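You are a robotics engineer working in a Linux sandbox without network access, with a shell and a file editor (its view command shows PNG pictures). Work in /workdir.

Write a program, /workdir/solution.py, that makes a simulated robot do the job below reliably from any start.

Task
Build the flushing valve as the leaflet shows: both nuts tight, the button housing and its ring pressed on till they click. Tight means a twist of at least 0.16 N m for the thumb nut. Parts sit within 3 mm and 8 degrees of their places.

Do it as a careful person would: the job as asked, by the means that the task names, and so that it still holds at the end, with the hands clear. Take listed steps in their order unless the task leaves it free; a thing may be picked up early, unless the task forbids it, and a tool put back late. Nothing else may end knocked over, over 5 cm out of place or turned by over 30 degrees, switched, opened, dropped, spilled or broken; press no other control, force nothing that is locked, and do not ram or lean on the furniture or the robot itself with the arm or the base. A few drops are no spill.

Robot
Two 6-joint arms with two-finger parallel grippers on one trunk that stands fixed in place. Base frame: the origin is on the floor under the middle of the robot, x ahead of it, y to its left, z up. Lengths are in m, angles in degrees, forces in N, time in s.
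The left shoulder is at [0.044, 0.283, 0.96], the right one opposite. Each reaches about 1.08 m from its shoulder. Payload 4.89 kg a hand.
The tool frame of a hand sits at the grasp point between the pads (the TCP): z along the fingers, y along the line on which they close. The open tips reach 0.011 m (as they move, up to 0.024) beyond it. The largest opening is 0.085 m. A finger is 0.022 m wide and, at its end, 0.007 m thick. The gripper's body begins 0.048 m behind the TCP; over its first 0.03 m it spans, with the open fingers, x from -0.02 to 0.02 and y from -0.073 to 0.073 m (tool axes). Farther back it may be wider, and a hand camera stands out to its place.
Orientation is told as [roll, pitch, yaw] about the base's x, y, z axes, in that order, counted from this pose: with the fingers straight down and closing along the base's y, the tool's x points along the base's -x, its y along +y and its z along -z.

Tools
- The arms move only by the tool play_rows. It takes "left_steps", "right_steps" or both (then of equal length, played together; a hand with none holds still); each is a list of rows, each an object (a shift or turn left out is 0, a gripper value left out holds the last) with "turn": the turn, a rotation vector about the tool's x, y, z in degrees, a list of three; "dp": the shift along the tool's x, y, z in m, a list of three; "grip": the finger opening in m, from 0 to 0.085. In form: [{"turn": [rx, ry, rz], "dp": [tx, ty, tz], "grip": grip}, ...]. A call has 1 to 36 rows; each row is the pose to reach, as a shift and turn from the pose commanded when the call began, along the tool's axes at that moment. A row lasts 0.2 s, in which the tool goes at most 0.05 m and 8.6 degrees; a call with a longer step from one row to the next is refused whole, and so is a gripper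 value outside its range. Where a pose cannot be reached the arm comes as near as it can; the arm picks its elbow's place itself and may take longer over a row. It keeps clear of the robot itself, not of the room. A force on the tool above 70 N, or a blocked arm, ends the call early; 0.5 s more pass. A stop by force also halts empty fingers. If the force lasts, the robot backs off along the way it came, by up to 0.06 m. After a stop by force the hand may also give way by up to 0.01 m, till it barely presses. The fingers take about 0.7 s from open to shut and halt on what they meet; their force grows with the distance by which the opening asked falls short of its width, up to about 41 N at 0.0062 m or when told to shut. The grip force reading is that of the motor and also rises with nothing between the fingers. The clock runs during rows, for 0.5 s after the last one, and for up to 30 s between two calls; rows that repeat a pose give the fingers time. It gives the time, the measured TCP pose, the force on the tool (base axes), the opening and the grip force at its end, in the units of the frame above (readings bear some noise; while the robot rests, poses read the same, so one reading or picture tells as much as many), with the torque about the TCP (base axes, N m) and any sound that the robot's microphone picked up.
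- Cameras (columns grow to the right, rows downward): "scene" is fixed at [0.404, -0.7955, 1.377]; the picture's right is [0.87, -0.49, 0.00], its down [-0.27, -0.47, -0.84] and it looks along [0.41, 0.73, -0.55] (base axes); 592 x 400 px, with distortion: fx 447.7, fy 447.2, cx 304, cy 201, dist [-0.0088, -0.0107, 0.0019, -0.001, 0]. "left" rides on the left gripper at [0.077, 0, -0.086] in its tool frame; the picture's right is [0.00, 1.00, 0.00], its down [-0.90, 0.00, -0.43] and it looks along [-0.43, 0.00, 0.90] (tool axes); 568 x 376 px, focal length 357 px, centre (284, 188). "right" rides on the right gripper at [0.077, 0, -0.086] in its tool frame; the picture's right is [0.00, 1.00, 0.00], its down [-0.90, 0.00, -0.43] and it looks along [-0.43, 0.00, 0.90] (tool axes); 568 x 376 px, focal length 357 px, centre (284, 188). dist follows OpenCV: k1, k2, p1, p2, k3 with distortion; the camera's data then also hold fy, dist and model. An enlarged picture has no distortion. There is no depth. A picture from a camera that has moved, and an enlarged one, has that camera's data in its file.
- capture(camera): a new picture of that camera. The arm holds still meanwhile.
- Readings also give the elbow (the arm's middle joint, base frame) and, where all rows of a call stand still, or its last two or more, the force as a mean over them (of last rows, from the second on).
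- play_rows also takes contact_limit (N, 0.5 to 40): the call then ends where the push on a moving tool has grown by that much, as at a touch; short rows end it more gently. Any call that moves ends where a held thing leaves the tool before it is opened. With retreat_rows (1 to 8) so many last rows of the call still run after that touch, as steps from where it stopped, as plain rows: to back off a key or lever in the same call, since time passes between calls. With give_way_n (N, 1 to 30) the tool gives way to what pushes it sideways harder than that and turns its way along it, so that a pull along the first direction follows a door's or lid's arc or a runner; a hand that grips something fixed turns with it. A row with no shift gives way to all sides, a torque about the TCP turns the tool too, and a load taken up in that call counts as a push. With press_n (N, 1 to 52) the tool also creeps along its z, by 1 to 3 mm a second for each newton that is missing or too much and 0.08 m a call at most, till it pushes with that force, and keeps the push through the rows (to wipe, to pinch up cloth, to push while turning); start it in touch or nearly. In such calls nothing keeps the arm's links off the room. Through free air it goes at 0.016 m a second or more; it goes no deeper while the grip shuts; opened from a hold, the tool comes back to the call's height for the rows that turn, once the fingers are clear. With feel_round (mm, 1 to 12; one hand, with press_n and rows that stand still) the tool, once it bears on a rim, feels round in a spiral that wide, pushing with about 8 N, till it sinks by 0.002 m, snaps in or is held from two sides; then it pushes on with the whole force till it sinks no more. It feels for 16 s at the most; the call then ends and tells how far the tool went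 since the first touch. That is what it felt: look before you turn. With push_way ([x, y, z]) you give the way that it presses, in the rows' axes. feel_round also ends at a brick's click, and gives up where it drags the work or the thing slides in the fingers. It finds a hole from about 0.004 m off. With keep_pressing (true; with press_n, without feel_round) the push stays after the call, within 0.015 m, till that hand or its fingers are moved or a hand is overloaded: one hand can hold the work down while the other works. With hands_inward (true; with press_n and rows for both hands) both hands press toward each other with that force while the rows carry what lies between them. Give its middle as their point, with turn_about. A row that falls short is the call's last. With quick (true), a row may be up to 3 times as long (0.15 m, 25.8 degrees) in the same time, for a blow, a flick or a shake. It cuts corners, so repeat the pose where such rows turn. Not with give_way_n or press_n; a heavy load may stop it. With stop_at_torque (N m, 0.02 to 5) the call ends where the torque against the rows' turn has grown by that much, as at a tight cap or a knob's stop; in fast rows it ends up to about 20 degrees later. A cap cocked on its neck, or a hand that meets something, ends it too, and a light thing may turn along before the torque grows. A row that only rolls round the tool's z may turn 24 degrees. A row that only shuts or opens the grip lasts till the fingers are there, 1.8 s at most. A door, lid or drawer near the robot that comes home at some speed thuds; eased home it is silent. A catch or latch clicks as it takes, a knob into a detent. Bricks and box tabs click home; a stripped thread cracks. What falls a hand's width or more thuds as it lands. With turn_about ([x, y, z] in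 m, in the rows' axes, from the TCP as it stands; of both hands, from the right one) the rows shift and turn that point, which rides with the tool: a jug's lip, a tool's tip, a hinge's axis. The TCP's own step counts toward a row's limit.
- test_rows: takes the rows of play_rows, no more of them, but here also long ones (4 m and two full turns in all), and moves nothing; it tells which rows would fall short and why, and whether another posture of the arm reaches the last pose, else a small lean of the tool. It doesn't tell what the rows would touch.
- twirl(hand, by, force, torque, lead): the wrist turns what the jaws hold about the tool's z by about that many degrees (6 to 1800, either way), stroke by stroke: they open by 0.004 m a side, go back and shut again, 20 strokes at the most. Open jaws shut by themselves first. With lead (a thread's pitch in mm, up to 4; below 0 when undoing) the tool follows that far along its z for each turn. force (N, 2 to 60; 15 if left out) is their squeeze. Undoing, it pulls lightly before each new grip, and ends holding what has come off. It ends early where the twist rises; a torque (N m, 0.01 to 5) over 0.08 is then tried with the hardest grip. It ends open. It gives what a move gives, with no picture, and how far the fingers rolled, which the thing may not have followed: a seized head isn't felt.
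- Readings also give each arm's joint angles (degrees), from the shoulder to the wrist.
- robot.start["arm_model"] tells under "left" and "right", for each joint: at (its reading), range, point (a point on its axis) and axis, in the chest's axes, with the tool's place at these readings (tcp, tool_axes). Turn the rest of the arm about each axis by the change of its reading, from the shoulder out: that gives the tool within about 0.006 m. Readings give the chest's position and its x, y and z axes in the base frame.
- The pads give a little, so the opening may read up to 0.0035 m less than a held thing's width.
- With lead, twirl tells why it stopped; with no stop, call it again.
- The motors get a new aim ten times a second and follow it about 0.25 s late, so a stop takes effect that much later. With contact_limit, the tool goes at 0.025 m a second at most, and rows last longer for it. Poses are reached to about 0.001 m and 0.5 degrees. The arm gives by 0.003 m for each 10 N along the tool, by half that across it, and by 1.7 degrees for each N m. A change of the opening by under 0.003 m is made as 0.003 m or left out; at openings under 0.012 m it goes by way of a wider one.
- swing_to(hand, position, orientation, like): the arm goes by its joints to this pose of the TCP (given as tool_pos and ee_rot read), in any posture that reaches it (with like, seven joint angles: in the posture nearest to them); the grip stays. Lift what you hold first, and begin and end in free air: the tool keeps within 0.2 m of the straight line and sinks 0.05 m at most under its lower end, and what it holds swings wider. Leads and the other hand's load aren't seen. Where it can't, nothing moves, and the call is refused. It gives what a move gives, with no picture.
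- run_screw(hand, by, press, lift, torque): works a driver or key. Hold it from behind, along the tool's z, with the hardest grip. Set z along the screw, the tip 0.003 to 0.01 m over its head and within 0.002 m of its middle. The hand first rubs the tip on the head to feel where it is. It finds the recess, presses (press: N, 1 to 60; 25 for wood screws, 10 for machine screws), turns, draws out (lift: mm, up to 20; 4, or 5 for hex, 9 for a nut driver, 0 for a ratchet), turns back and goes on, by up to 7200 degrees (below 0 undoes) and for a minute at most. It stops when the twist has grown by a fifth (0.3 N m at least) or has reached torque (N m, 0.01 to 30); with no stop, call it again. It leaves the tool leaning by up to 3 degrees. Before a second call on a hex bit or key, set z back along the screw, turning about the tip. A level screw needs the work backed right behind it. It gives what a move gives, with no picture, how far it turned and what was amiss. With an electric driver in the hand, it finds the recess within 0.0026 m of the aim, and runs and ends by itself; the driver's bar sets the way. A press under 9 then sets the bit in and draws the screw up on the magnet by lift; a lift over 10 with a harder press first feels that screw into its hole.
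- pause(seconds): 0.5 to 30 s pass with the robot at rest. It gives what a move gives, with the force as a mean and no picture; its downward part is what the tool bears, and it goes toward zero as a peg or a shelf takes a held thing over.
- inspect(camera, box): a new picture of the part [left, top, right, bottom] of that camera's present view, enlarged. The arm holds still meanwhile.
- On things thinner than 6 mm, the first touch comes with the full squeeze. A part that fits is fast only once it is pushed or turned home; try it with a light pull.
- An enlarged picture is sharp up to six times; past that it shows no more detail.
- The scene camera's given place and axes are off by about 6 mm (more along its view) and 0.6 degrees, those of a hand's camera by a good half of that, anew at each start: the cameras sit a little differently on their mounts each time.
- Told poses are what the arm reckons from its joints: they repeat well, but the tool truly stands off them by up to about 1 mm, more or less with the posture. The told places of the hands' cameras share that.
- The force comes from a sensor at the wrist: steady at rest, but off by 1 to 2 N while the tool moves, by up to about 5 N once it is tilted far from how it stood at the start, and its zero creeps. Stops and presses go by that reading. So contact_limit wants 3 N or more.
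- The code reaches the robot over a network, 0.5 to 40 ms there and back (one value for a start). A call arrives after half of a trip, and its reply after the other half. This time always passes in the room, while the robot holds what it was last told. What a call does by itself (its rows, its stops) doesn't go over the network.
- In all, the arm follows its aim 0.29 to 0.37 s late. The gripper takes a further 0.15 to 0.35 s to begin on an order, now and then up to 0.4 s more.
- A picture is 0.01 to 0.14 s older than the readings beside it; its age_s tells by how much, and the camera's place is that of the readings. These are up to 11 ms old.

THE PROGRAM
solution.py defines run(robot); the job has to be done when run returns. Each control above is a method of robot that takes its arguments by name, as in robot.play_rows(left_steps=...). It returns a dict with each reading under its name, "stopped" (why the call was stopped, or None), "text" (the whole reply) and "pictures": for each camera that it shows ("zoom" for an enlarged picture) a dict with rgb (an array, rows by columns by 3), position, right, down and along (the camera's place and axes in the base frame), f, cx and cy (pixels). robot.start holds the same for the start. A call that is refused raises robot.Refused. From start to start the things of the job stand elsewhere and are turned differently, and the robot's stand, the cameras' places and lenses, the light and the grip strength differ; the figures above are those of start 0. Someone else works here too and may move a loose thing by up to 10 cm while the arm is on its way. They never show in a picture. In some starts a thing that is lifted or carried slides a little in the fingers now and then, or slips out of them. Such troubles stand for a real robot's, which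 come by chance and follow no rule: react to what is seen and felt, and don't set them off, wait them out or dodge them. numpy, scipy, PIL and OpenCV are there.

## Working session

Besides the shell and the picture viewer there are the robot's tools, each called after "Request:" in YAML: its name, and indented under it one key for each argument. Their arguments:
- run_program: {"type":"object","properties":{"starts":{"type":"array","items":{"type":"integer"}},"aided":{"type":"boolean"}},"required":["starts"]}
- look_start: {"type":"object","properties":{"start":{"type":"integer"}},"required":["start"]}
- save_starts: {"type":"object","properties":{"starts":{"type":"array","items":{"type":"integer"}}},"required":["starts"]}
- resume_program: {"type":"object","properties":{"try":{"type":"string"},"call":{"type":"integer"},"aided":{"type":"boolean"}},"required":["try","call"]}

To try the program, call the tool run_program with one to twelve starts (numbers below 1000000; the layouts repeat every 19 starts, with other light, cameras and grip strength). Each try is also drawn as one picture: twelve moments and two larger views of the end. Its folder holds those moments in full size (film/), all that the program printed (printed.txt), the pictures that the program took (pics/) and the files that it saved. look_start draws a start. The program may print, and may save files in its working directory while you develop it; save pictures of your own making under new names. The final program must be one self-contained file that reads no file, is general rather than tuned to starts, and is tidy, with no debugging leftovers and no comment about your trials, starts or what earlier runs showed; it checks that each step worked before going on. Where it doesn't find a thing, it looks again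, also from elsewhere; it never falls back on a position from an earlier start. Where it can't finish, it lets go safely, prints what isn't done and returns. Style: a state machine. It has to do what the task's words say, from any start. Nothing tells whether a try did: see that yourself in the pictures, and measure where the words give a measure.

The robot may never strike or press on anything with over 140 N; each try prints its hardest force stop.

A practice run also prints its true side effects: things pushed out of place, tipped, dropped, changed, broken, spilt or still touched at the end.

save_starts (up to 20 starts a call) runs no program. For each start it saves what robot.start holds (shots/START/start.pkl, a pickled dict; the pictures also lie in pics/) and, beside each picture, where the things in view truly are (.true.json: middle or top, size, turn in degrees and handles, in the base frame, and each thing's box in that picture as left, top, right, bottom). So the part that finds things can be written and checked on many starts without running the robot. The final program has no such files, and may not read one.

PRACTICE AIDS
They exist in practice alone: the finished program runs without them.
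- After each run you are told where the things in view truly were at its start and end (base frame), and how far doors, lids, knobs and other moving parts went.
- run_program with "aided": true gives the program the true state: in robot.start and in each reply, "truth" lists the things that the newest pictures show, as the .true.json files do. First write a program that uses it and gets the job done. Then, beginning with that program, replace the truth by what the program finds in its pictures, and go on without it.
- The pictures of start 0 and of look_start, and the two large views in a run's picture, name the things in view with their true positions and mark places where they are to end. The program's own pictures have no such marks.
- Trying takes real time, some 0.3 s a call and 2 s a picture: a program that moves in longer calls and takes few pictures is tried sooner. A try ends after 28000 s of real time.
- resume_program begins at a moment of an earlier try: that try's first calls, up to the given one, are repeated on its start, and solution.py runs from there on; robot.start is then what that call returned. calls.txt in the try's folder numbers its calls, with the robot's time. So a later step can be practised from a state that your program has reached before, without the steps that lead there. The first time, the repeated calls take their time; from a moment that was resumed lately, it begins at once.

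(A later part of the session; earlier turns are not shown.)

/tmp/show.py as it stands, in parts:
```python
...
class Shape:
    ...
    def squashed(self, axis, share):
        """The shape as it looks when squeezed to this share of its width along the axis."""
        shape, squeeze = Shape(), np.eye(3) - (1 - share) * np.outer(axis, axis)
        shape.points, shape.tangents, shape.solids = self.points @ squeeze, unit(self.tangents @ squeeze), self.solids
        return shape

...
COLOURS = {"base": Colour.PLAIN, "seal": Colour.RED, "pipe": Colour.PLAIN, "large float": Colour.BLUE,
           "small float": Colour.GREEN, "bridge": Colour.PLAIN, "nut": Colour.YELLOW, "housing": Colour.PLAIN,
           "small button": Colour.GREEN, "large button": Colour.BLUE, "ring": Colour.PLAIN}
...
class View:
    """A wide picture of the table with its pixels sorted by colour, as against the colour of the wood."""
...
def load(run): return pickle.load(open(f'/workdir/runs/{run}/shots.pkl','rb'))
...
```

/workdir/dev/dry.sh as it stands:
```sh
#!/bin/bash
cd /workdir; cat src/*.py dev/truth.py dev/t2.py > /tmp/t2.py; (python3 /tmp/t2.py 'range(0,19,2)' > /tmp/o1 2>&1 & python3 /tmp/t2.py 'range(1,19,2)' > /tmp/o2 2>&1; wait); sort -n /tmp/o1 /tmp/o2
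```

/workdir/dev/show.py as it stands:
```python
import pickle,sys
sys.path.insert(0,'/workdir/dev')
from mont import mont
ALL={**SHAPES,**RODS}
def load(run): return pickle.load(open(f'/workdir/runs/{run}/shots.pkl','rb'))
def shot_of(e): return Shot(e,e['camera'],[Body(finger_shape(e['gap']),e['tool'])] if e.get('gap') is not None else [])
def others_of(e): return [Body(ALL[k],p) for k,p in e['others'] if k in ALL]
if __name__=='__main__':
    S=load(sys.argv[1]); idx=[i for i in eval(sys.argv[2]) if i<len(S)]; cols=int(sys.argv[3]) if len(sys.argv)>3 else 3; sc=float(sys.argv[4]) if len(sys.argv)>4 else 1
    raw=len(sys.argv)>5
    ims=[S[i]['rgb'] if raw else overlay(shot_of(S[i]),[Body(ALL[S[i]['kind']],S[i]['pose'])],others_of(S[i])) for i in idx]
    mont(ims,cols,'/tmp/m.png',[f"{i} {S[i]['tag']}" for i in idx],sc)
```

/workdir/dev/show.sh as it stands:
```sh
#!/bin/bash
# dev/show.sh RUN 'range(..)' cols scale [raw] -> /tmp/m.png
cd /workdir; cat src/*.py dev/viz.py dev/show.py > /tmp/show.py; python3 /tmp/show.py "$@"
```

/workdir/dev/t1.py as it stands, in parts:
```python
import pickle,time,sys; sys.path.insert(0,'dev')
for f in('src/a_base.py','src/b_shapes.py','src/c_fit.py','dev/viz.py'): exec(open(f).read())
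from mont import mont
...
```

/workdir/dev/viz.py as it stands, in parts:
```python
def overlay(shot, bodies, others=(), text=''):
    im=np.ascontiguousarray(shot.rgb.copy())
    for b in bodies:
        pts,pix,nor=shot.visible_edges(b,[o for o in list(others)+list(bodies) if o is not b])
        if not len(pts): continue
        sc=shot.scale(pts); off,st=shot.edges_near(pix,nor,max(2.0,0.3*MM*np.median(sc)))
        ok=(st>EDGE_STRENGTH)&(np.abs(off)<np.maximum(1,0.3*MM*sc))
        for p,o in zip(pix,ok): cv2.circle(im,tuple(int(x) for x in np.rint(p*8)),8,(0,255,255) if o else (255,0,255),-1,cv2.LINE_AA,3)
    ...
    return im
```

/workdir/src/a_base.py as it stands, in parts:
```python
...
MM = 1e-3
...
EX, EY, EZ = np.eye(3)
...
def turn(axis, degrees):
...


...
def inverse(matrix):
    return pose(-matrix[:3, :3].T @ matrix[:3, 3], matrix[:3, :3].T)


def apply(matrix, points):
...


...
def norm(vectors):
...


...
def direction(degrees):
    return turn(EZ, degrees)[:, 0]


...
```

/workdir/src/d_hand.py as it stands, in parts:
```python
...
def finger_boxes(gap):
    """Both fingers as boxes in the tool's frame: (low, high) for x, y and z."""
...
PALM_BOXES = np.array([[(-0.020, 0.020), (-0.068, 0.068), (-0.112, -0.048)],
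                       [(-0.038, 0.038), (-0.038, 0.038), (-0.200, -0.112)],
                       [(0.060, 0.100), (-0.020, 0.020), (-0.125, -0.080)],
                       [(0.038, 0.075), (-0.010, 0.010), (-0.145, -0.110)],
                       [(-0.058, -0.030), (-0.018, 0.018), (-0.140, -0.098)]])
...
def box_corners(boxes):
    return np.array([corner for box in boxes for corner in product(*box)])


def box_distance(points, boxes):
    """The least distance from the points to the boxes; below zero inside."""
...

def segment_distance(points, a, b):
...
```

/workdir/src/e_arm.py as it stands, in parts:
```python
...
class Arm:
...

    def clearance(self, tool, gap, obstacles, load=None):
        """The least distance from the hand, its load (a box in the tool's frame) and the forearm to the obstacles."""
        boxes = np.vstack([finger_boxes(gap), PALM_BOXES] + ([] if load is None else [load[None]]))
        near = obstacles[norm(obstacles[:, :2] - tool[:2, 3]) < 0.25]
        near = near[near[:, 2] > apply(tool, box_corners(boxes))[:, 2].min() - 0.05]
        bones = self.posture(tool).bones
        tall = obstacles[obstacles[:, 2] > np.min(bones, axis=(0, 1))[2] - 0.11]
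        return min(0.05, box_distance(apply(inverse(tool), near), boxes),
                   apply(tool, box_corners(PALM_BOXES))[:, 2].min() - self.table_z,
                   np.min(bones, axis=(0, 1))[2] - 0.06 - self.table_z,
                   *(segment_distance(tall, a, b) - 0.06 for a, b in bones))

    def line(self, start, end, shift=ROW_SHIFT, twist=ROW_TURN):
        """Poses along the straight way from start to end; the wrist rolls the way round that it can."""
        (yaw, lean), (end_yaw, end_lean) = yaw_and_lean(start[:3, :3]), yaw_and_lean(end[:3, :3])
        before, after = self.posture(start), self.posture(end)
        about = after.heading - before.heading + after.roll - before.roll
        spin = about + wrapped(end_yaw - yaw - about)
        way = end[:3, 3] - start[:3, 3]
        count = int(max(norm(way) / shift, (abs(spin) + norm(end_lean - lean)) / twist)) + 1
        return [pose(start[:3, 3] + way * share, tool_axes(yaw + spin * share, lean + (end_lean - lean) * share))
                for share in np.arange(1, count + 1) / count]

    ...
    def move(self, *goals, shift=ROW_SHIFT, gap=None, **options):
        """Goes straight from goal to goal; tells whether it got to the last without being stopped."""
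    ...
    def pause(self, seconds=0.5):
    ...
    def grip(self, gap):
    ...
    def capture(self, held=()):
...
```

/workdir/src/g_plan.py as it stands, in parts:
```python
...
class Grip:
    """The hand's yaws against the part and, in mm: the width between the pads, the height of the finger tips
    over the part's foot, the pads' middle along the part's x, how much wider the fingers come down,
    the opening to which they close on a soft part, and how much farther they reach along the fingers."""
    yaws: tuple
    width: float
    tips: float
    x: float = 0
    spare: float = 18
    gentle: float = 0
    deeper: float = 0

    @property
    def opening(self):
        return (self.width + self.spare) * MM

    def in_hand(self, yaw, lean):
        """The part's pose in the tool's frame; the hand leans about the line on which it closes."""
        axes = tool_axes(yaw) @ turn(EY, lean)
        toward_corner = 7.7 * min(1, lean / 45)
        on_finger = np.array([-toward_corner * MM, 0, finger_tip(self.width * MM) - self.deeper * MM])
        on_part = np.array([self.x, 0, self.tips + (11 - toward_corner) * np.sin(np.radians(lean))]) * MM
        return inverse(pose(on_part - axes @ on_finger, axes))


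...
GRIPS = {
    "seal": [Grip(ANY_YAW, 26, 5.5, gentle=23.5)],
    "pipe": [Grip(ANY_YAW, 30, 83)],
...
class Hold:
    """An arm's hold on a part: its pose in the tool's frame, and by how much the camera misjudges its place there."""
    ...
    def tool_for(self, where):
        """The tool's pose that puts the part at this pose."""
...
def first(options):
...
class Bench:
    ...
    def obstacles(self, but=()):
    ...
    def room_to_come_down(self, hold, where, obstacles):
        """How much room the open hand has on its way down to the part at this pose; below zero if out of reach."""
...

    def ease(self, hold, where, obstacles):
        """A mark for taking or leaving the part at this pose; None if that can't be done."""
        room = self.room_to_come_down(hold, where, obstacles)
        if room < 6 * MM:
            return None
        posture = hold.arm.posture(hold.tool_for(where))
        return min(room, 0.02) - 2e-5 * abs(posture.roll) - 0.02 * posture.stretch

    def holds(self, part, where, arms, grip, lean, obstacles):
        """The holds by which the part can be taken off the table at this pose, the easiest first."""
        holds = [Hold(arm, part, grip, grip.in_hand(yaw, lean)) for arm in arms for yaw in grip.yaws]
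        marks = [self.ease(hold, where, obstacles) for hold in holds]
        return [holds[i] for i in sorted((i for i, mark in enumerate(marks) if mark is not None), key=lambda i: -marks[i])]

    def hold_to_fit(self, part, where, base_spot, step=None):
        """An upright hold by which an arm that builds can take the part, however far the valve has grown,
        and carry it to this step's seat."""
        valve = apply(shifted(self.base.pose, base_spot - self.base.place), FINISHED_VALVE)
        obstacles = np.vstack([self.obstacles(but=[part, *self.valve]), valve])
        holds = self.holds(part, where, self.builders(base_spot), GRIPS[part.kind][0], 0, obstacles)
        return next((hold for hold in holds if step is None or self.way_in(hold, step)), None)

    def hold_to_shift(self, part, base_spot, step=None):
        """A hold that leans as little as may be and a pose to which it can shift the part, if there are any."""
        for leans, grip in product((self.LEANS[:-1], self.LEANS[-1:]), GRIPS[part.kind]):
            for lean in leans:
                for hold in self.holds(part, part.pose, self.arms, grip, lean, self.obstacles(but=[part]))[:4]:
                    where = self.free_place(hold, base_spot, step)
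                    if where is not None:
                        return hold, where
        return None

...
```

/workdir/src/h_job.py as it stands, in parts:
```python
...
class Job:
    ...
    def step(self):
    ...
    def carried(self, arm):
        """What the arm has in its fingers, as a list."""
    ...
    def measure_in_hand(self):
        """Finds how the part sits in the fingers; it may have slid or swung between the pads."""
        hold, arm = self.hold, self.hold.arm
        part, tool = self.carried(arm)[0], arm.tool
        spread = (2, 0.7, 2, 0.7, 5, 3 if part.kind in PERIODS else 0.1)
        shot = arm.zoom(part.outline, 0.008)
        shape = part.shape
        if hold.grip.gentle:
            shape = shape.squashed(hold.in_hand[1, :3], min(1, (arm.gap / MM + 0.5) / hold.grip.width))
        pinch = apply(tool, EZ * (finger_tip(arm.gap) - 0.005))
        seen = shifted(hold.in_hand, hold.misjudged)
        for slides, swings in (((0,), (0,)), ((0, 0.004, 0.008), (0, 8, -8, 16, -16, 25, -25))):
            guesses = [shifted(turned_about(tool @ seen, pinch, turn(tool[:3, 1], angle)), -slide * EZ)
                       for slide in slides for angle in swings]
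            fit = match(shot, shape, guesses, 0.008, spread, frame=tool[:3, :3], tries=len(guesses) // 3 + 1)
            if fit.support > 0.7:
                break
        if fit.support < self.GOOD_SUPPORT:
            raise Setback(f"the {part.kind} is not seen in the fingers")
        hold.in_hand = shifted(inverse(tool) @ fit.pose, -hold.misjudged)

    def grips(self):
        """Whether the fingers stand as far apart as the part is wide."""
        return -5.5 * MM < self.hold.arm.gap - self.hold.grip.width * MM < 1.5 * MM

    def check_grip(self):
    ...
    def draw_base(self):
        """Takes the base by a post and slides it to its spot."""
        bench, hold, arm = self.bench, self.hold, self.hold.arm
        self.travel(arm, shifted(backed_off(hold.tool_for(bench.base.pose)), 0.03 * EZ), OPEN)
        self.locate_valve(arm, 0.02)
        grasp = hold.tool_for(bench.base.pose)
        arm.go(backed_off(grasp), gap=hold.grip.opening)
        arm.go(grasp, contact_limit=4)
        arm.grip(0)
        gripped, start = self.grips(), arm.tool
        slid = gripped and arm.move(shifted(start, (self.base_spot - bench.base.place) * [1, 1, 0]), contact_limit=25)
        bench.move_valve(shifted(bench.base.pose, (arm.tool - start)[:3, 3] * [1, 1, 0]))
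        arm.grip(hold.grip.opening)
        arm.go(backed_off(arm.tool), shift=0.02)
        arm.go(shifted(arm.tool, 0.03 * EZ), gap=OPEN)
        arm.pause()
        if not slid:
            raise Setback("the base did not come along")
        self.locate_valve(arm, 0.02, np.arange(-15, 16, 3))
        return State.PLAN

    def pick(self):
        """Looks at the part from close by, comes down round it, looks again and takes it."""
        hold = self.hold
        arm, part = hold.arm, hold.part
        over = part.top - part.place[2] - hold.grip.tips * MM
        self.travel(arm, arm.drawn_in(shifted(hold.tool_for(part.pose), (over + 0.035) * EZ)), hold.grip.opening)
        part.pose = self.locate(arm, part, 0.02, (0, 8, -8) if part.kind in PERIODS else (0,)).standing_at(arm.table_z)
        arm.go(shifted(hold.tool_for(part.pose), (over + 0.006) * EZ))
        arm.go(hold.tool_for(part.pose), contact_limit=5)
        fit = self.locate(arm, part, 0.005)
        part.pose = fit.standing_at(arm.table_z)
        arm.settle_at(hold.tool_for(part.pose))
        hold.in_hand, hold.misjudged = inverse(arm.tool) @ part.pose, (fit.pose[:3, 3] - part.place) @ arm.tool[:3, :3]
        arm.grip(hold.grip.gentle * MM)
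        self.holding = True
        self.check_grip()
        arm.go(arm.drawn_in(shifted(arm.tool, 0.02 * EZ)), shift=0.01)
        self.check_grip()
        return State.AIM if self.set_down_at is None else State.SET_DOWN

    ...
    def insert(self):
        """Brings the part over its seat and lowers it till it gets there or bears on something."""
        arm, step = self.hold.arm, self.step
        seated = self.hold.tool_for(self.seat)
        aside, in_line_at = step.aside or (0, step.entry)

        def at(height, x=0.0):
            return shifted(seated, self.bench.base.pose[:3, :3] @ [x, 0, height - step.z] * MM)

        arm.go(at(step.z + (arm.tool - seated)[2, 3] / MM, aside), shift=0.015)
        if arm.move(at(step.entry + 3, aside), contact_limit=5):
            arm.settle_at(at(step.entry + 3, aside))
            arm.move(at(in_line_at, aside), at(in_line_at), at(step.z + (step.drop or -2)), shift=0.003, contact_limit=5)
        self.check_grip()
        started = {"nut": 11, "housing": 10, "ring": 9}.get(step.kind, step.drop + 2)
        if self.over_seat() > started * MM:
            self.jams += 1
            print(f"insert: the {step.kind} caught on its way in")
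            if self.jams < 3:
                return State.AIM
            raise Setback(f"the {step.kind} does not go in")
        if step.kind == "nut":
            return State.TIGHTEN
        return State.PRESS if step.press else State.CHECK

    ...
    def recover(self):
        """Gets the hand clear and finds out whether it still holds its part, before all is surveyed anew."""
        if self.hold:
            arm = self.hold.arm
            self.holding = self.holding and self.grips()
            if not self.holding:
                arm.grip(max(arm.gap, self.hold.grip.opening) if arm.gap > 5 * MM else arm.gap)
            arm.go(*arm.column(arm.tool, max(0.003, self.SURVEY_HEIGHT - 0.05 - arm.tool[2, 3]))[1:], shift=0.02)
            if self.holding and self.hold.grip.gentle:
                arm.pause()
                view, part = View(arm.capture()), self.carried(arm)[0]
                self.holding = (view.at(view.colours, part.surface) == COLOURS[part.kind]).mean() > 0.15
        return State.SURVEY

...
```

View /tmp/m.png

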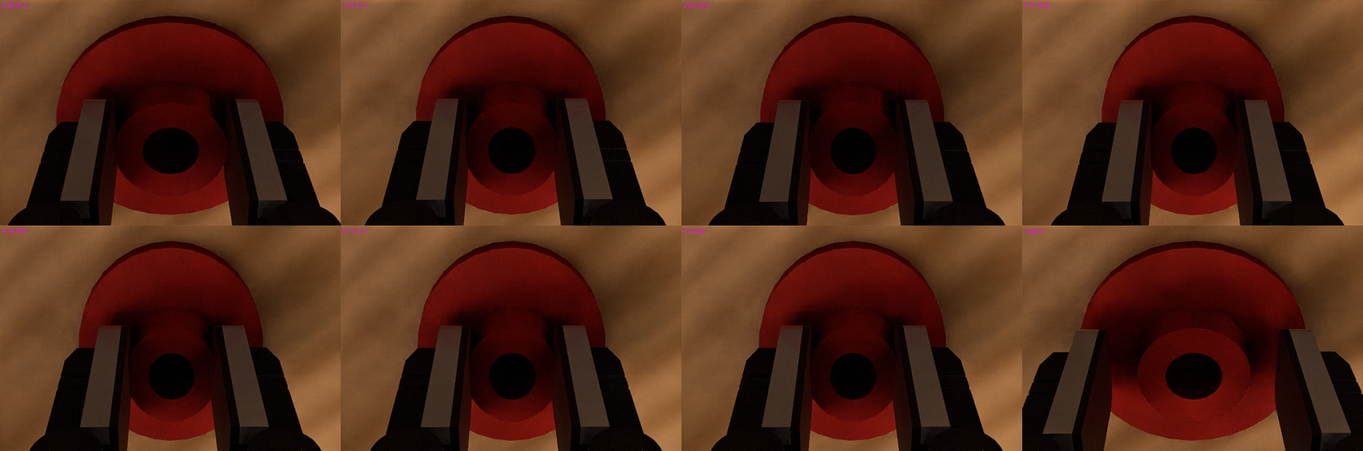

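```bash
cd /workdir; cat > dev/ed.py <<'E'
def sub(f,a,b):
    f='/workdir/src/'+f; s=open(f).read(); assert s.count(a)==1,(f,a,s.count(a)); open(f,'w').write(s.replace(a,b))
def between(f,a,b,new):
    f='/workdir/src/'+f; s=open(f).read(); i=s.index(a); j=s.index(b,i); open(f,'w').write(s[:i]+new+s[j:])
E
PYTHONPATH=dev python3 - <<'E'
from ed import *
sub('a_base.py',"    return turn(EZ, degrees)[:, 0]\n","    return np.array([np.cos(np.radians(degrees)), np.sin(np.radians(degrees)), 0])\n")
f='g_plan.py'
between(f,'    def ease(self','    def hold_to_fit(','''    def holds(self, part, where, arms, grip, lean, obstacles):
        """Yields the holds by which the part can be taken off the table at this pose, the easiest first."""
        def strain(hold):
            posture = hold.arm.posture(hold.tool_for(where))
            return abs(posture.roll) + 1000 * posture.stretch

        tight = []
        for hold in sorted((Hold(arm, part, grip, grip.in_hand(yaw, lean)) for arm in arms for yaw in grip.yaws), key=strain):
            room = self.room_to_come_down(hold, where, obstacles)
            if room > 18 * MM:
                yield hold
            elif room > 5 * MM:
                tight.append((room, hold))
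        yield from (hold for _, hold in sorted(tight, key=lambda entry: -entry[0]))

''')
sub(f,"for hold in self.holds(part, part.pose, self.arms, grip, lean, self.obstacles(but=[part]))[:4]:","for hold in islice(self.holds(part, part.pose, self.arms, grip, lean, self.obstacles(but=[part])), 4):")
sub(f,"the opening to which they close on a soft part, and how much farther they reach along the fingers.","by how much a soft part gives in the grip, and how much farther the hand reaches along its fingers.")
sub(f,"    gentle: float = 0\n","    gives: float = 0\n")
sub(f,"gentle=23.5","gives=5.2")
f='e_arm.py'
between(f,'        near = obstacles[norm(','    def line(','''        corners, bones = box_corners(boxes), self.posture(tool).bones
        near = apply(inverse(tool), obstacles)
        near = near[np.all((near > corners.min(0) - 0.03) & (near < corners.max(0) + 0.03), axis=1)]
        tall = obstacles[obstacles[:, 2] > np.min(bones, axis=(0, 1))[2] - 0.09]
        return min(0.03, box_distance(near, boxes),
                   apply(tool, box_corners(PALM_BOXES))[:, 2].min() - self.table_z,
                   np.min(bones, axis=(0, 1))[2] - 0.06 - self.table_z,
                   *(segment_distance(tall, a, b) - 0.06 for a, b in bones))

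''')
sub(f,'''    def clearance(self, tool, gap, obstacles, load=None):
        """The least distance from the hand, its load (a box in the tool's frame) and the forearm to the obstacles."""
        boxes = np.vstack([finger_boxes(gap), PALM_BOXES] + ([] if load is None else [load[None]]))''','''    def clearance(self, tool, gap, obstacles):
        """The least distance from the hand and the forearm to the obstacles and the table, up to 0.03 m."""
        boxes = np.vstack([finger_boxes(gap), PALM_BOXES])''')
sub('d_hand.py',"    return np.array([corner for box in boxes for corner in product(*box)])","    return boxes[:, [0, 1, 2], list(product((0, 1), repeat=3))].reshape(-1, 3)")
f='h_job.py'
sub(f,'''        if hold.grip.gentle:
            shape = shape.squashed(hold.in_hand[1, :3], min(1, (arm.gap / MM + 0.5) / hold.grip.width))''','''        if hold.grip.gives:
            shape = shape.squashed(hold.in_hand[1, :3], 1 - hold.grip.gives / hold.grip.width)''')
sub(f,"return -5.5 * MM < self.hold.arm.gap - self.hold.grip.width * MM < 1.5 * MM","return -5.5 - self.hold.grip.gives < self.hold.arm.gap / MM - self.hold.grip.width < 1.5")
sub(f,"arm.grip(hold.grip.gentle * MM)","arm.grip(0)")
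sub(f,'''            if self.holding and self.hold.grip.gentle:
                arm.pause()
                view, part = View(arm.capture()), self.carried(arm)[0]
                self.holding = (view.at(view.colours, part.surface) == COLOURS[part.kind]).mean() > 0.15
''','')
sub(f,'''            arm.move(at(in_line_at, aside), at(in_line_at), at(step.z + (step.drop or -2)), shift=0.003, contact_limit=5)
''','''            if self.hold.grip.gives:
                arm.move(at(step.entry - 4), shift=0.002, contact_limit=4)
                self.check_grip()
                arm.grip((self.hold.grip.width - 1.5) * MM)
            way = [at(in_line_at, aside), at(in_line_at)] if step.aside else []
            arm.move(*way, at(step.z + (step.drop or -2)), shift=0.003, contact_limit=5)
''')
E
dev/dry.sh | sed 's/cal [lr][0-9.]*; //g' | awk '{print $1,$NF, (/SETBACK|LOOP|Error/?$0:"")}' | tr '\n' ';'; dev/build.sh dev/truth.py dev/hooks.py
```

```text
0 1.6s ;1 0.5s ;2 1.5s ;3 1.0s ;4 1.6s ;5 1.6s ;6 2.5s ;7 1.9s ;8 2.3s ;9 0.3s ;10 0.9s ;11 2.4s ;12 0.3s ;13 2.8s ;14 2.3s ;15 0.5s ;16 1.7s ;17 1.4s ;18 2.0s ;
```

Request:
run_program:
  starts: [4,9,1,5]

```text
start 4: the program ran to its end; ended at 651 s after 439 calls; force stops 0; side effects: none; picture: runs/017_start4/film.png
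truly, at the start (base frame, m): flushing valve base middle [0.944, -0.124, 0.819], turned 152.0 degrees; valve seal middle [0.884, 0.117, 0.747], turned 175.0 degrees; overflow pipe middle [0.735, -0.193, 0.796], turned -109.0 degrees; large float middle [0.728, 0.181, 0.757], turned -172.0 degrees; small float middle [0.767, 0.049, 0.75], turned -45.0 degrees; valve bridge middle [0.912, -0.444, 0.745], turned 169.0 degrees; large button middle [0.905, -0.325, 0.752], turned -119.0 degrees; small button middle [0.96, -0.345, 0.752], turned -11.0 degrees; thumb nut middle [0.671, -0.09, 0.748], turned 152.0 degrees; thumb nut middle [0.742, -0.127, 0.748], turned -104.0 degrees; button housing middle [0.672, -0.372, 0.758], turned 119.0 degrees; button ring middle [0.819, -0.53, 0.747], turned 6.0 degrees
truly, at the end (base frame, m): flushing valve base middle [0.772, -0.028, 0.819], turned 155.0 degrees; valve seal middle [0.771, -0.028, 0.777], turned -149.0 degrees; overflow pipe middle [0.735, -0.193, 0.796], turned -109.0 degrees; large float middle [0.728, 0.181, 0.757], turned -172.0 degrees; small float middle [0.795, 0.109, 0.75], turned -45.0 degrees; valve bridge middle [0.912, -0.444, 0.745], turned 169.0 degrees; large button middle [0.905, -0.325, 0.752], turned -119.0 degrees; small button middle [0.96, -0.345, 0.752], turned -11.0 degrees; thumb nut middle [0.671, -0.09, 0.748], turned 152.0 degrees; thumb nut middle [0.742, -0.127, 0.748], turned -104.0 degrees; button housing middle [0.672, -0.372, 0.758], turned 119.0 degrees; button ring middle [0.819, -0.53, 0.747], turned 6.0 degrees
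insert: the seal caught on its way in
aim: the seal is not seen in the fingers
aim: the seal is not seen in the fingers
aim: the seal is not seen in the fingers
aim: the seal is not seen in the fingers
aim: the seal is not seen in the fingers
aim: the seal is not seen in the fingers
aim: the seal is not seen in the fingers
Not done: seal, pipe, large float, small float, bridge, nut, nut, housing, small button, large button, ring

start 9: the program ran to its end; ended at 616 s after 476 calls; force stops 0; side effects: flush pipe on the floor; picture: runs/017_start9/film.png
truly, at the start (base frame, m): flushing valve base middle [0.862, -0.182, 0.819], turned 79.0 degrees; valve seal middle [0.728, 0.146, 0.747], turned -68.0 degrees; overflow pipe middle [1.015, 0.043, 0.796], turned -30.0 degrees; large float middle [0.702, -0.172, 0.757], turned -133.0 degrees; small float middle [0.706, -0.044, 0.75], turned 17.0 degrees; valve bridge middle [0.954, -0.356, 0.745], turned 70.0 degrees; large button middle [0.752, 0.038, 0.752], turned -8.0 degrees; small button middle [0.876, -0.537, 0.752], turned 151.0 degrees; thumb nut middle [0.852, -0.005, 0.748], turned 78.0 degrees; thumb nut middle [0.643, -0.345, 0.748], turned -154.0 degrees; button housing middle [0.728, -0.415, 0.758], turned -107.0 degrees; button ring middle [0.753, -0.317, 0.747], turned 137.0 degrees
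truly, at the end (base frame, m): flushing valve base middle [0.862, -0.182, 0.819], turned 79.0 degrees; valve seal middle [0.728, 0.146, 0.747], turned -68.0 degrees; overflow pipe middle [0.617, 0.32, 0.018], turned -134.0 degrees; large float middle [0.702, -0.172, 0.757], turned -133.0 degrees; small float middle [0.706, -0.044, 0.75], turned 17.0 degrees; valve bridge middle [0.954, -0.356, 0.745], turned 70.0 degrees; large button middle [0.752, 0.038, 0.752], turned -8.0 degrees; small button middle [0.876, -0.537, 0.752], turned 151.0 degrees; thumb nut middle [0.852, -0.005, 0.748], turned 78.0 degrees; thumb nut middle [0.643, -0.345, 0.748], turned -154.0 degrees; button housing middle [0.728, -0.415, 0.758], turned -107.0 degrees; button ring middle [0.753, -0.317, 0.747], turned 137.0 degrees
set_down: the pipe met something over the table
survey: the left arm was stopped: stopped in row 20 (left hand): the held thing left the tool; the commanded pose is now the measured one
survey: not found on the table: pipe
survey: not found on the table: pipe
survey: not found on the table: pipe
survey: not found on the table: pipe
survey: not found on the table: pipe
Not done: seal, pipe, large float, small float, bridge, nut, nut, housing, small button, large button, ring

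start 1: the program ran to its end; ended at 644 s after 472 calls; force stops 0; side effects: none; picture: runs/017_start1/film.png
truly, at the start (base frame, m): flushing valve base middle [0.811, -0.158, 0.819], turned 103.0 degrees; valve seal middle [0.913, 0.128, 0.747], turned -48.0 degrees; overflow pipe middle [0.649, 0.034, 0.796], turned 62.0 degrees; large float middle [0.779, 0.092, 0.757], turned -138.0 degrees; small float middle [0.898, -0.024, 0.75], turned 41.0 degrees; valve bridge middle [0.908, -0.344, 0.745], turned 143.0 degrees; large button middle [0.929, -0.125, 0.752], turned 41.0 degrees; small button middle [0.643, -0.447, 0.752], turned -37.0 degrees; thumb nut middle [0.803, -0.303, 0.748], turned 67.0 degrees; thumb nut middle [0.76, -0.024, 0.748], turned -74.0 degrees; button housing middle [0.66, -0.556, 0.758], turned -88.0 degrees; button ring middle [0.723, -0.406, 0.747], turned 168.0 degrees
truly, at the end (base frame, m): flushing valve base middle [0.811, -0.158, 0.819], turned 103.0 degrees; valve seal middle [0.811, -0.158, 0.777], turned -77.0 degrees; overflow pipe middle [0.649, 0.034, 0.796], turned 62.0 degrees; large float middle [0.779, 0.092, 0.757], turned -138.0 degrees; small float middle [0.825, 0.005, 0.75], turned 41.0 degrees; valve bridge middle [0.908, -0.344, 0.745], turned 143.0 degrees; large button middle [0.688, -0.048, 0.752], turned 71.0 degrees; small button middle [0.643, -0.447, 0.752], turned -37.0 degrees; thumb nut middle [0.803, -0.303, 0.748], turned 67.0 degrees; thumb nut middle [0.76, -0.024, 0.748], turned -74.0 degrees; button housing middle [0.66, -0.556, 0.758], turned -88.0 degrees; button ring middle [0.723, -0.406, 0.747], turned 168.0 degrees
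insert: the seal caught on its way in
aim: the seal is not seen in the fingers
aim: the seal is not seen in the fingers
aim: the seal is not seen in the fingers
aim: the seal is not seen in the fingers
aim: the seal is not seen in the fingers
aim: the seal is not seen in the fingers
aim: the seal is not seen in the fingers
Not done: seal, pipe, large float, small float, bridge, nut, nut, housing, small button, large button, ring

start 5: the program ran to its end; ended at 595 s after 438 calls; force stops 0; side effects: none; picture: runs/017_start5/film.png
truly, at the start (base frame, m): flushing valve base middle [0.905, -0.267, 0.819], turned -99.0 degrees; valve seal middle [0.637, -0.034, 0.747], turned 122.0 degrees; overflow pipe middle [0.729, 0.113, 0.796], turned -155.0 degrees; large float middle [0.922, -0.053, 0.757], turned 0.0 degrees; small float middle [0.681, 0.193, 0.75], turned 172.0 degrees; valve bridge middle [0.755, -0.059, 0.745], turned 84.0 degrees; large button middle [0.711, -0.164, 0.752], turned 96.0 degrees; small button middle [0.669, -0.347, 0.752], turned -71.0 degrees; thumb nut middle [0.825, -0.034, 0.748], turned -144.0 degrees; thumb nut middle [0.737, -0.214, 0.748], turned 97.0 degrees; button housing middle [0.688, -0.469, 0.758], turned -178.0 degrees; button ring middle [0.894, -0.413, 0.747], turned -66.0 degrees
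truly, at the end (base frame, m): flushing valve base middle [0.891, -0.279, 0.819], turned -105.0 degrees; valve seal middle [0.891, -0.279, 0.777], turned 123.0 degrees; overflow pipe middle [0.729, 0.113, 0.796], turned -155.0 degrees; large float middle [0.87, -0.085, 0.757], turned 0.0 degrees; small float middle [0.681, 0.193, 0.75], turned 172.0 degrees; valve bridge middle [0.755, -0.059, 0.745], turned 84.0 degrees; large button middle [0.711, -0.164, 0.752], turned 96.0 degrees; small button middle [0.669, -0.347, 0.752], turned -71.0 degrees; thumb nut middle [0.825, -0.034, 0.748], turned -144.0 degrees; thumb nut middle [0.737, -0.214, 0.748], turned 97.0 degrees; button housing middle [0.688, -0.469, 0.758], turned -178.0 degrees; button ring middle [0.894, -0.413, 0.747], turned -66.0 degrees
insert: the seal caught on its way in
aim: the seal is not seen in the fingers
aim: the seal is not seen in the fingers
aim: the seal is not seen in the fingers
aim: the seal is not seen in the fingers
aim: the seal is not seen in the fingers
aim: the seal is not seen in the fingers
aim: the seal is not seen in the fingers
Not done: seal, pipe, large float, small float, bridge, nut, nut, housing, small button, large button, ring
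```

```bash
cd /workdir; cat > dev/log.sh <<'E'
#!/bin/bash
# dev/log.sh RUN : the log without the survey's and calibration's fits
awk '/\] (SURVEY|CALIBRATE)/{q=1} /\] (PLAN|RECOVER|FINISH)/{q=0} !(q && /fit[0-9]/)' /workdir/runs/$1/log.txt | grep -v "\] PLAN" | sed 's/  */ /g; s/play_rows //; s/the force on the tool changed by as much as was asked[^[]*/TOUCH /' | cut -c1-${2:-170}
E
chmod +x dev/log.sh; dev/log.sh 017_start4 | awk '/RECOVER/{n++} n<1' | tail -42; echo; dev/log.sh 017_start9 | awk '/RECOVER/{n++} n<2' | tail -22
```

```text
[ 104.8 #74] mount 9 [-0.16 -2.83 -0.81] [ 0.43 -0.17 0.13] base [ 944.9 -123.6 741.4] [-4.5e-03 8.0e-04 1.0e+00] miss 0.28
[ 104.8 #74] -> PICK ('small float', 'left', 0) [0.795 0.11 ] 0.1s
[ 104.8 #74] PICK small float left
[ 111.2 #78] fit31 small float sup 0.88 d [-5.9 0.2 0.7] r [ 0. -0. 0.] at [767.5 49.6 740.7]
[ 113.8 #81] fit32 small float sup 0.95 d [ 0.4 -0.1 -0.2] r [0. 0.1 0. ] at [767.6 49.6 741.3]
[ 118.8 #85] grip 46.0 of 46 force 35.8
[ 120.1 #86] grip 46.0 of 46 force 35.7
[ 120.1 #86] SET_DOWN small float left
[ 125.6 #88] grip 46.0 of 46 force 36.1
[ 125.6 #89] fit33 small float sup 0.96 d [ 0.3 0.8 -0.4] r [ 0. -0. -0.] at [796.1 110.6 781. ]
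[ 125.6 #89] in hand change [-0.13 0.84 0.45] [-0. -0. -0.] bias [-0.2 -0. 0.2]
[ 129.8 #90] {'contact_limit': 4} stopped= TOUCH [] F [0.7, 0.0, 0.1] T [-0.02, 0.09, 0.01] z [0.7943, 0.1098, 0.7677] gap 0.046
[ 133.6 #94] fit34 small float sup 0.88 d [ 0.2 -0.4 -0.3] r [-0. 0. -0.] at [795.4 109.7 740.9]
[ 133.6 #94] -> DRAW_BASE ('base', 'left', 60) None 1.4s
[ 133.6 #94] DRAW_BASE base left
[ 145.5 #99] fit35 base sup 0.84 d [-0.2 0.2 0.5] r [-0.2 -0.6 0. ] at [ 944.7 -123.3 741.9]
[ 169.7 #108] fit36 base sup 0.86 d [ 6.4 -3.8 0.3] r [-0.4 -0.6 18.3] at [772.6 -27.9 741.7]
[ 169.7 #108] -> CALIBRATE ('seal', 'left', 0) None 2.1s
[ 169.7 #108] CALIBRATE seal left
[ 222.8 #137] mount 9 [-0.87 -2.89 -0.66] [ 0.4 -0.04 -0.02] base [772.4 -27.8 741.5] [-0.0015 0.0012 1. ] miss 0.46
[ 222.8 #137] -> PICK ('seal', 'left', 0) None 2.0s
[ 222.8 #137] PICK seal left
[ 230.4 #140] fit46 seal sup 0.97 d [-8.2 2.1 0.5] r [ 0. 0.1 -0. ] at [884.9 117.1 740.5]
[ 232.7 #143] fit47 seal sup 0.99 d [ 0.4 -0.2 -0.4] r [ 0. 0.1 -0. ] at [884.9 117. 741. ]
[ 237.0 #147] grip 20.7 of 26 force 36.1
[ 238.3 #148] grip 20.7 of 26 force 35.7
[ 238.3 #148] AIM seal left
[ 243.1 #150] grip 20.7 of 26 force 36.0
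[ 243.1 #151] fit48 seal sup 0.92 d [-1. 0.8 0.1] r [-0.3 0.5 -0. ] at [810. -12.8 918.1]
[ 243.1 #151] in hand change [ 0.64 1.11 -0.08] [0.1 0.5 0. ] bias [-0.3 0. 0.4]
[ 243.1 #152] fit49 base sup 0.89 d [-0.1 -0.1 0.1] r [-0. -0.1 0. ] at [772.3 -28. 741.5]
[ 243.1 #153] fit50 pin sup 0.90 d [-0.3 0.1 -0.1] r [-0. -0. 0.] at [772.1 -27.9 741.4]
[ 243.1 #153] INSERT seal left
[ 253.5 #159] grip 20.5 of 26 force 35.8
[ 259.3 #161] {'contact_limit': 5} stopped= TOUCH [] F [0.3, -0.1, 0.7] T [-0.01, 0.06, -0.01] z [0.773, -0.0275, 0.806] gap 0.0253
[ 259.3 #161] grip 25.3 of 26 force 1.7
[ 259.3 #161] over seat 4.97 F [ 0.3 -0.1 0.7]
[ 259.3 #161] AIM seal left
[ 263.3 #163] grip 24.8 of 26 force 0.1
[ 263.3 #164] fit51 seal sup 0.34 d [4.3 9.5 0.3] r [ 0.3 -1. -0. ] at [813.9 -4.7 918.6]
[ 263.3 #164] fit52 seal sup 0.48 d [ 7.2 -2.7 1.6] r [-8.7 23.4 0.2] at [816.8 -16.9 919.9]
[ 263.3 #164] SETBACK the seal is not seen in the fingers

[ 0.0 #0] SURVEY 
[ 47.6 #41] -> CALIBRATE ('pipe', 'left', 45) [ 0.78 -0.04] 0.3s
[ 47.6 #41] CALIBRATE pipe left
[ 100.5 #72] mount 9 [0.86 0.33 6.28] [-0.18 0.09 -0.3 ] base [ 861.5 -181.9 740.4] [-0.0023 0.0022 1. ] miss 0.22
[ 100.5 #72] -> PICK ('pipe', 'left', 45) [ 0.78 -0.04] 0.2s
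[ 100.5 #72] PICK pipe left
[ 107.6 #76] fit27 pipe sup 0.95 d [ 0.5 2.7 -0. ] r [-0.1 0.1 0. ] at [1014.3 43.5 740. ]
[ 110.8 #79] fit28 pipe sup 0.99 d [ 0.3 0.1 -0. ] r [-0.2 0.1 -0. ] at [1014.5 43.6 740.4]
[ 115.6 #83] grip 28.9 of 30 force 31.1
[ 117.0 #84] grip 28.9 of 30 force 31.0
[ 117.0 #84] SET_DOWN pipe left
[ 124.4 #87] grip 28.9 of 30 force 31.1
[ 124.4 #88] fit29 pipe sup 0.46 d [-1. 0.6 -0. ] r [0.3 0. 0.2] at [779.2 -39.5 780.8]
[ 124.4 #88] fit30 pipe sup 0.59 d [ 6.4 -7.1 1.1] r [-5.9 -5.8 0. ] at [786.6 -47.2 781.9]
[ 124.4 #88] in hand change [7.49 0.48 6. ] [-0.1 8.3 -0. ] bias [-0. -0. 0.]
[ 126.9 #89] {'contact_limit': 4} stopped= TOUCH [] F [0.5, 1.0, 2.0] T [-0.13, 0.09, -0.1] z [0.7759, -0.036, 0.873] gap 0.0289
[ 126.9 #89] SETBACK the pipe met something over the table
[ 126.9 #89] RECOVER pipe left
[ 129.7 #90] SURVEY 
[ 134.4 #91] {} stopped= the held thing left the tool; the commanded pose is now the measured o ['heard=thud'] F [-0.6, 0.3, -0.2] T [-0.05, -0.09, 0.0] z [0.6513, 0.3484
[ 134.4 #91] SETBACK the left arm was stopped: stopped in row 20 (left hand): the held thing left the tool; the commanded pose is now the measured one
```

```bash
cd /workdir; grep -A14 "INSERT seal" runs/011_start4/log.txt | cut -c1-210 | head -8; for r in 017_start1 017_start5; do dev/log.sh $r | grep -A4 "INSERT seal"; done; dev/show.sh 017_start9 '[27,28,29,30]' 2 0.9; cp /tmp/m.png /tmp/m1.png
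```

```text
[ 135.5 #77] INSERT seal left
[ 149.3 #83]     play_rows {'contact_limit': 5} stopped= stopped in row 20 (left hand): the force on the tool changed by as much as was asked; the comma [] F [0.6, -0.5, 1.6] T [0.05, 0.04, -0.02] z [0.7803, -0
[ 149.3 #83]     grip 25.3 of 26 force 7.6
[ 149.3 #83]     over seat 0.26  F [ 0.6 -0.5  1.6]
[ 149.3 #83] LET_GO seal left
[ 152.8 #85] CHECK seal left
[ 155.4 #88]     fit20 seal sup 0.99 n 274 d [ 0.  -0.7  0.4] r [-0.  0.  0.] at [779.9 -31.8 770.4]
[ 155.4 #88] PLAN 
[ 258.1 #177] INSERT seal right
[ 268.5 #183] {'contact_limit': 4} stopped= TOUCH [] F [-0.1, 0.0, 0.2] T [0.01, -0.01, 0.0] z [0.8115, -0.1565, 0.8502] gap 0.0241
[ 268.5 #183] grip 24.1 of 26 force 58.7
[ 274.2 #185] {'contact_limit': 5} stopped= TOUCH [] F [-0.7, 0.1, 1.3] T [-0.02, -0.08, 0.01] z [0.8117, -0.1572, 0.8083] gap 0.0241
[ 274.2 #185] grip 24.1 of 26 force 0.4
[ 225.1 #151] INSERT seal right
[ 234.9 #157] {'contact_limit': 4} stopped= TOUCH [] F [0.2, -1.1, -0.5] T [0.16, 0.02, -0.01] z [0.8899, -0.2793, 0.8526] gap 0.0182
[ 234.9 #157] grip 18.2 of 26 force 51.0
[ 240.2 #159] {'contact_limit': 5} stopped= TOUCH [] F [0.2, -0.4, 1.4] T [0.04, 0.08, 0.0] z [0.8904, -0.279, 0.8078] gap 0.0244
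[ 240.2 #159] grip 24.4 of 26 force 0.1
```

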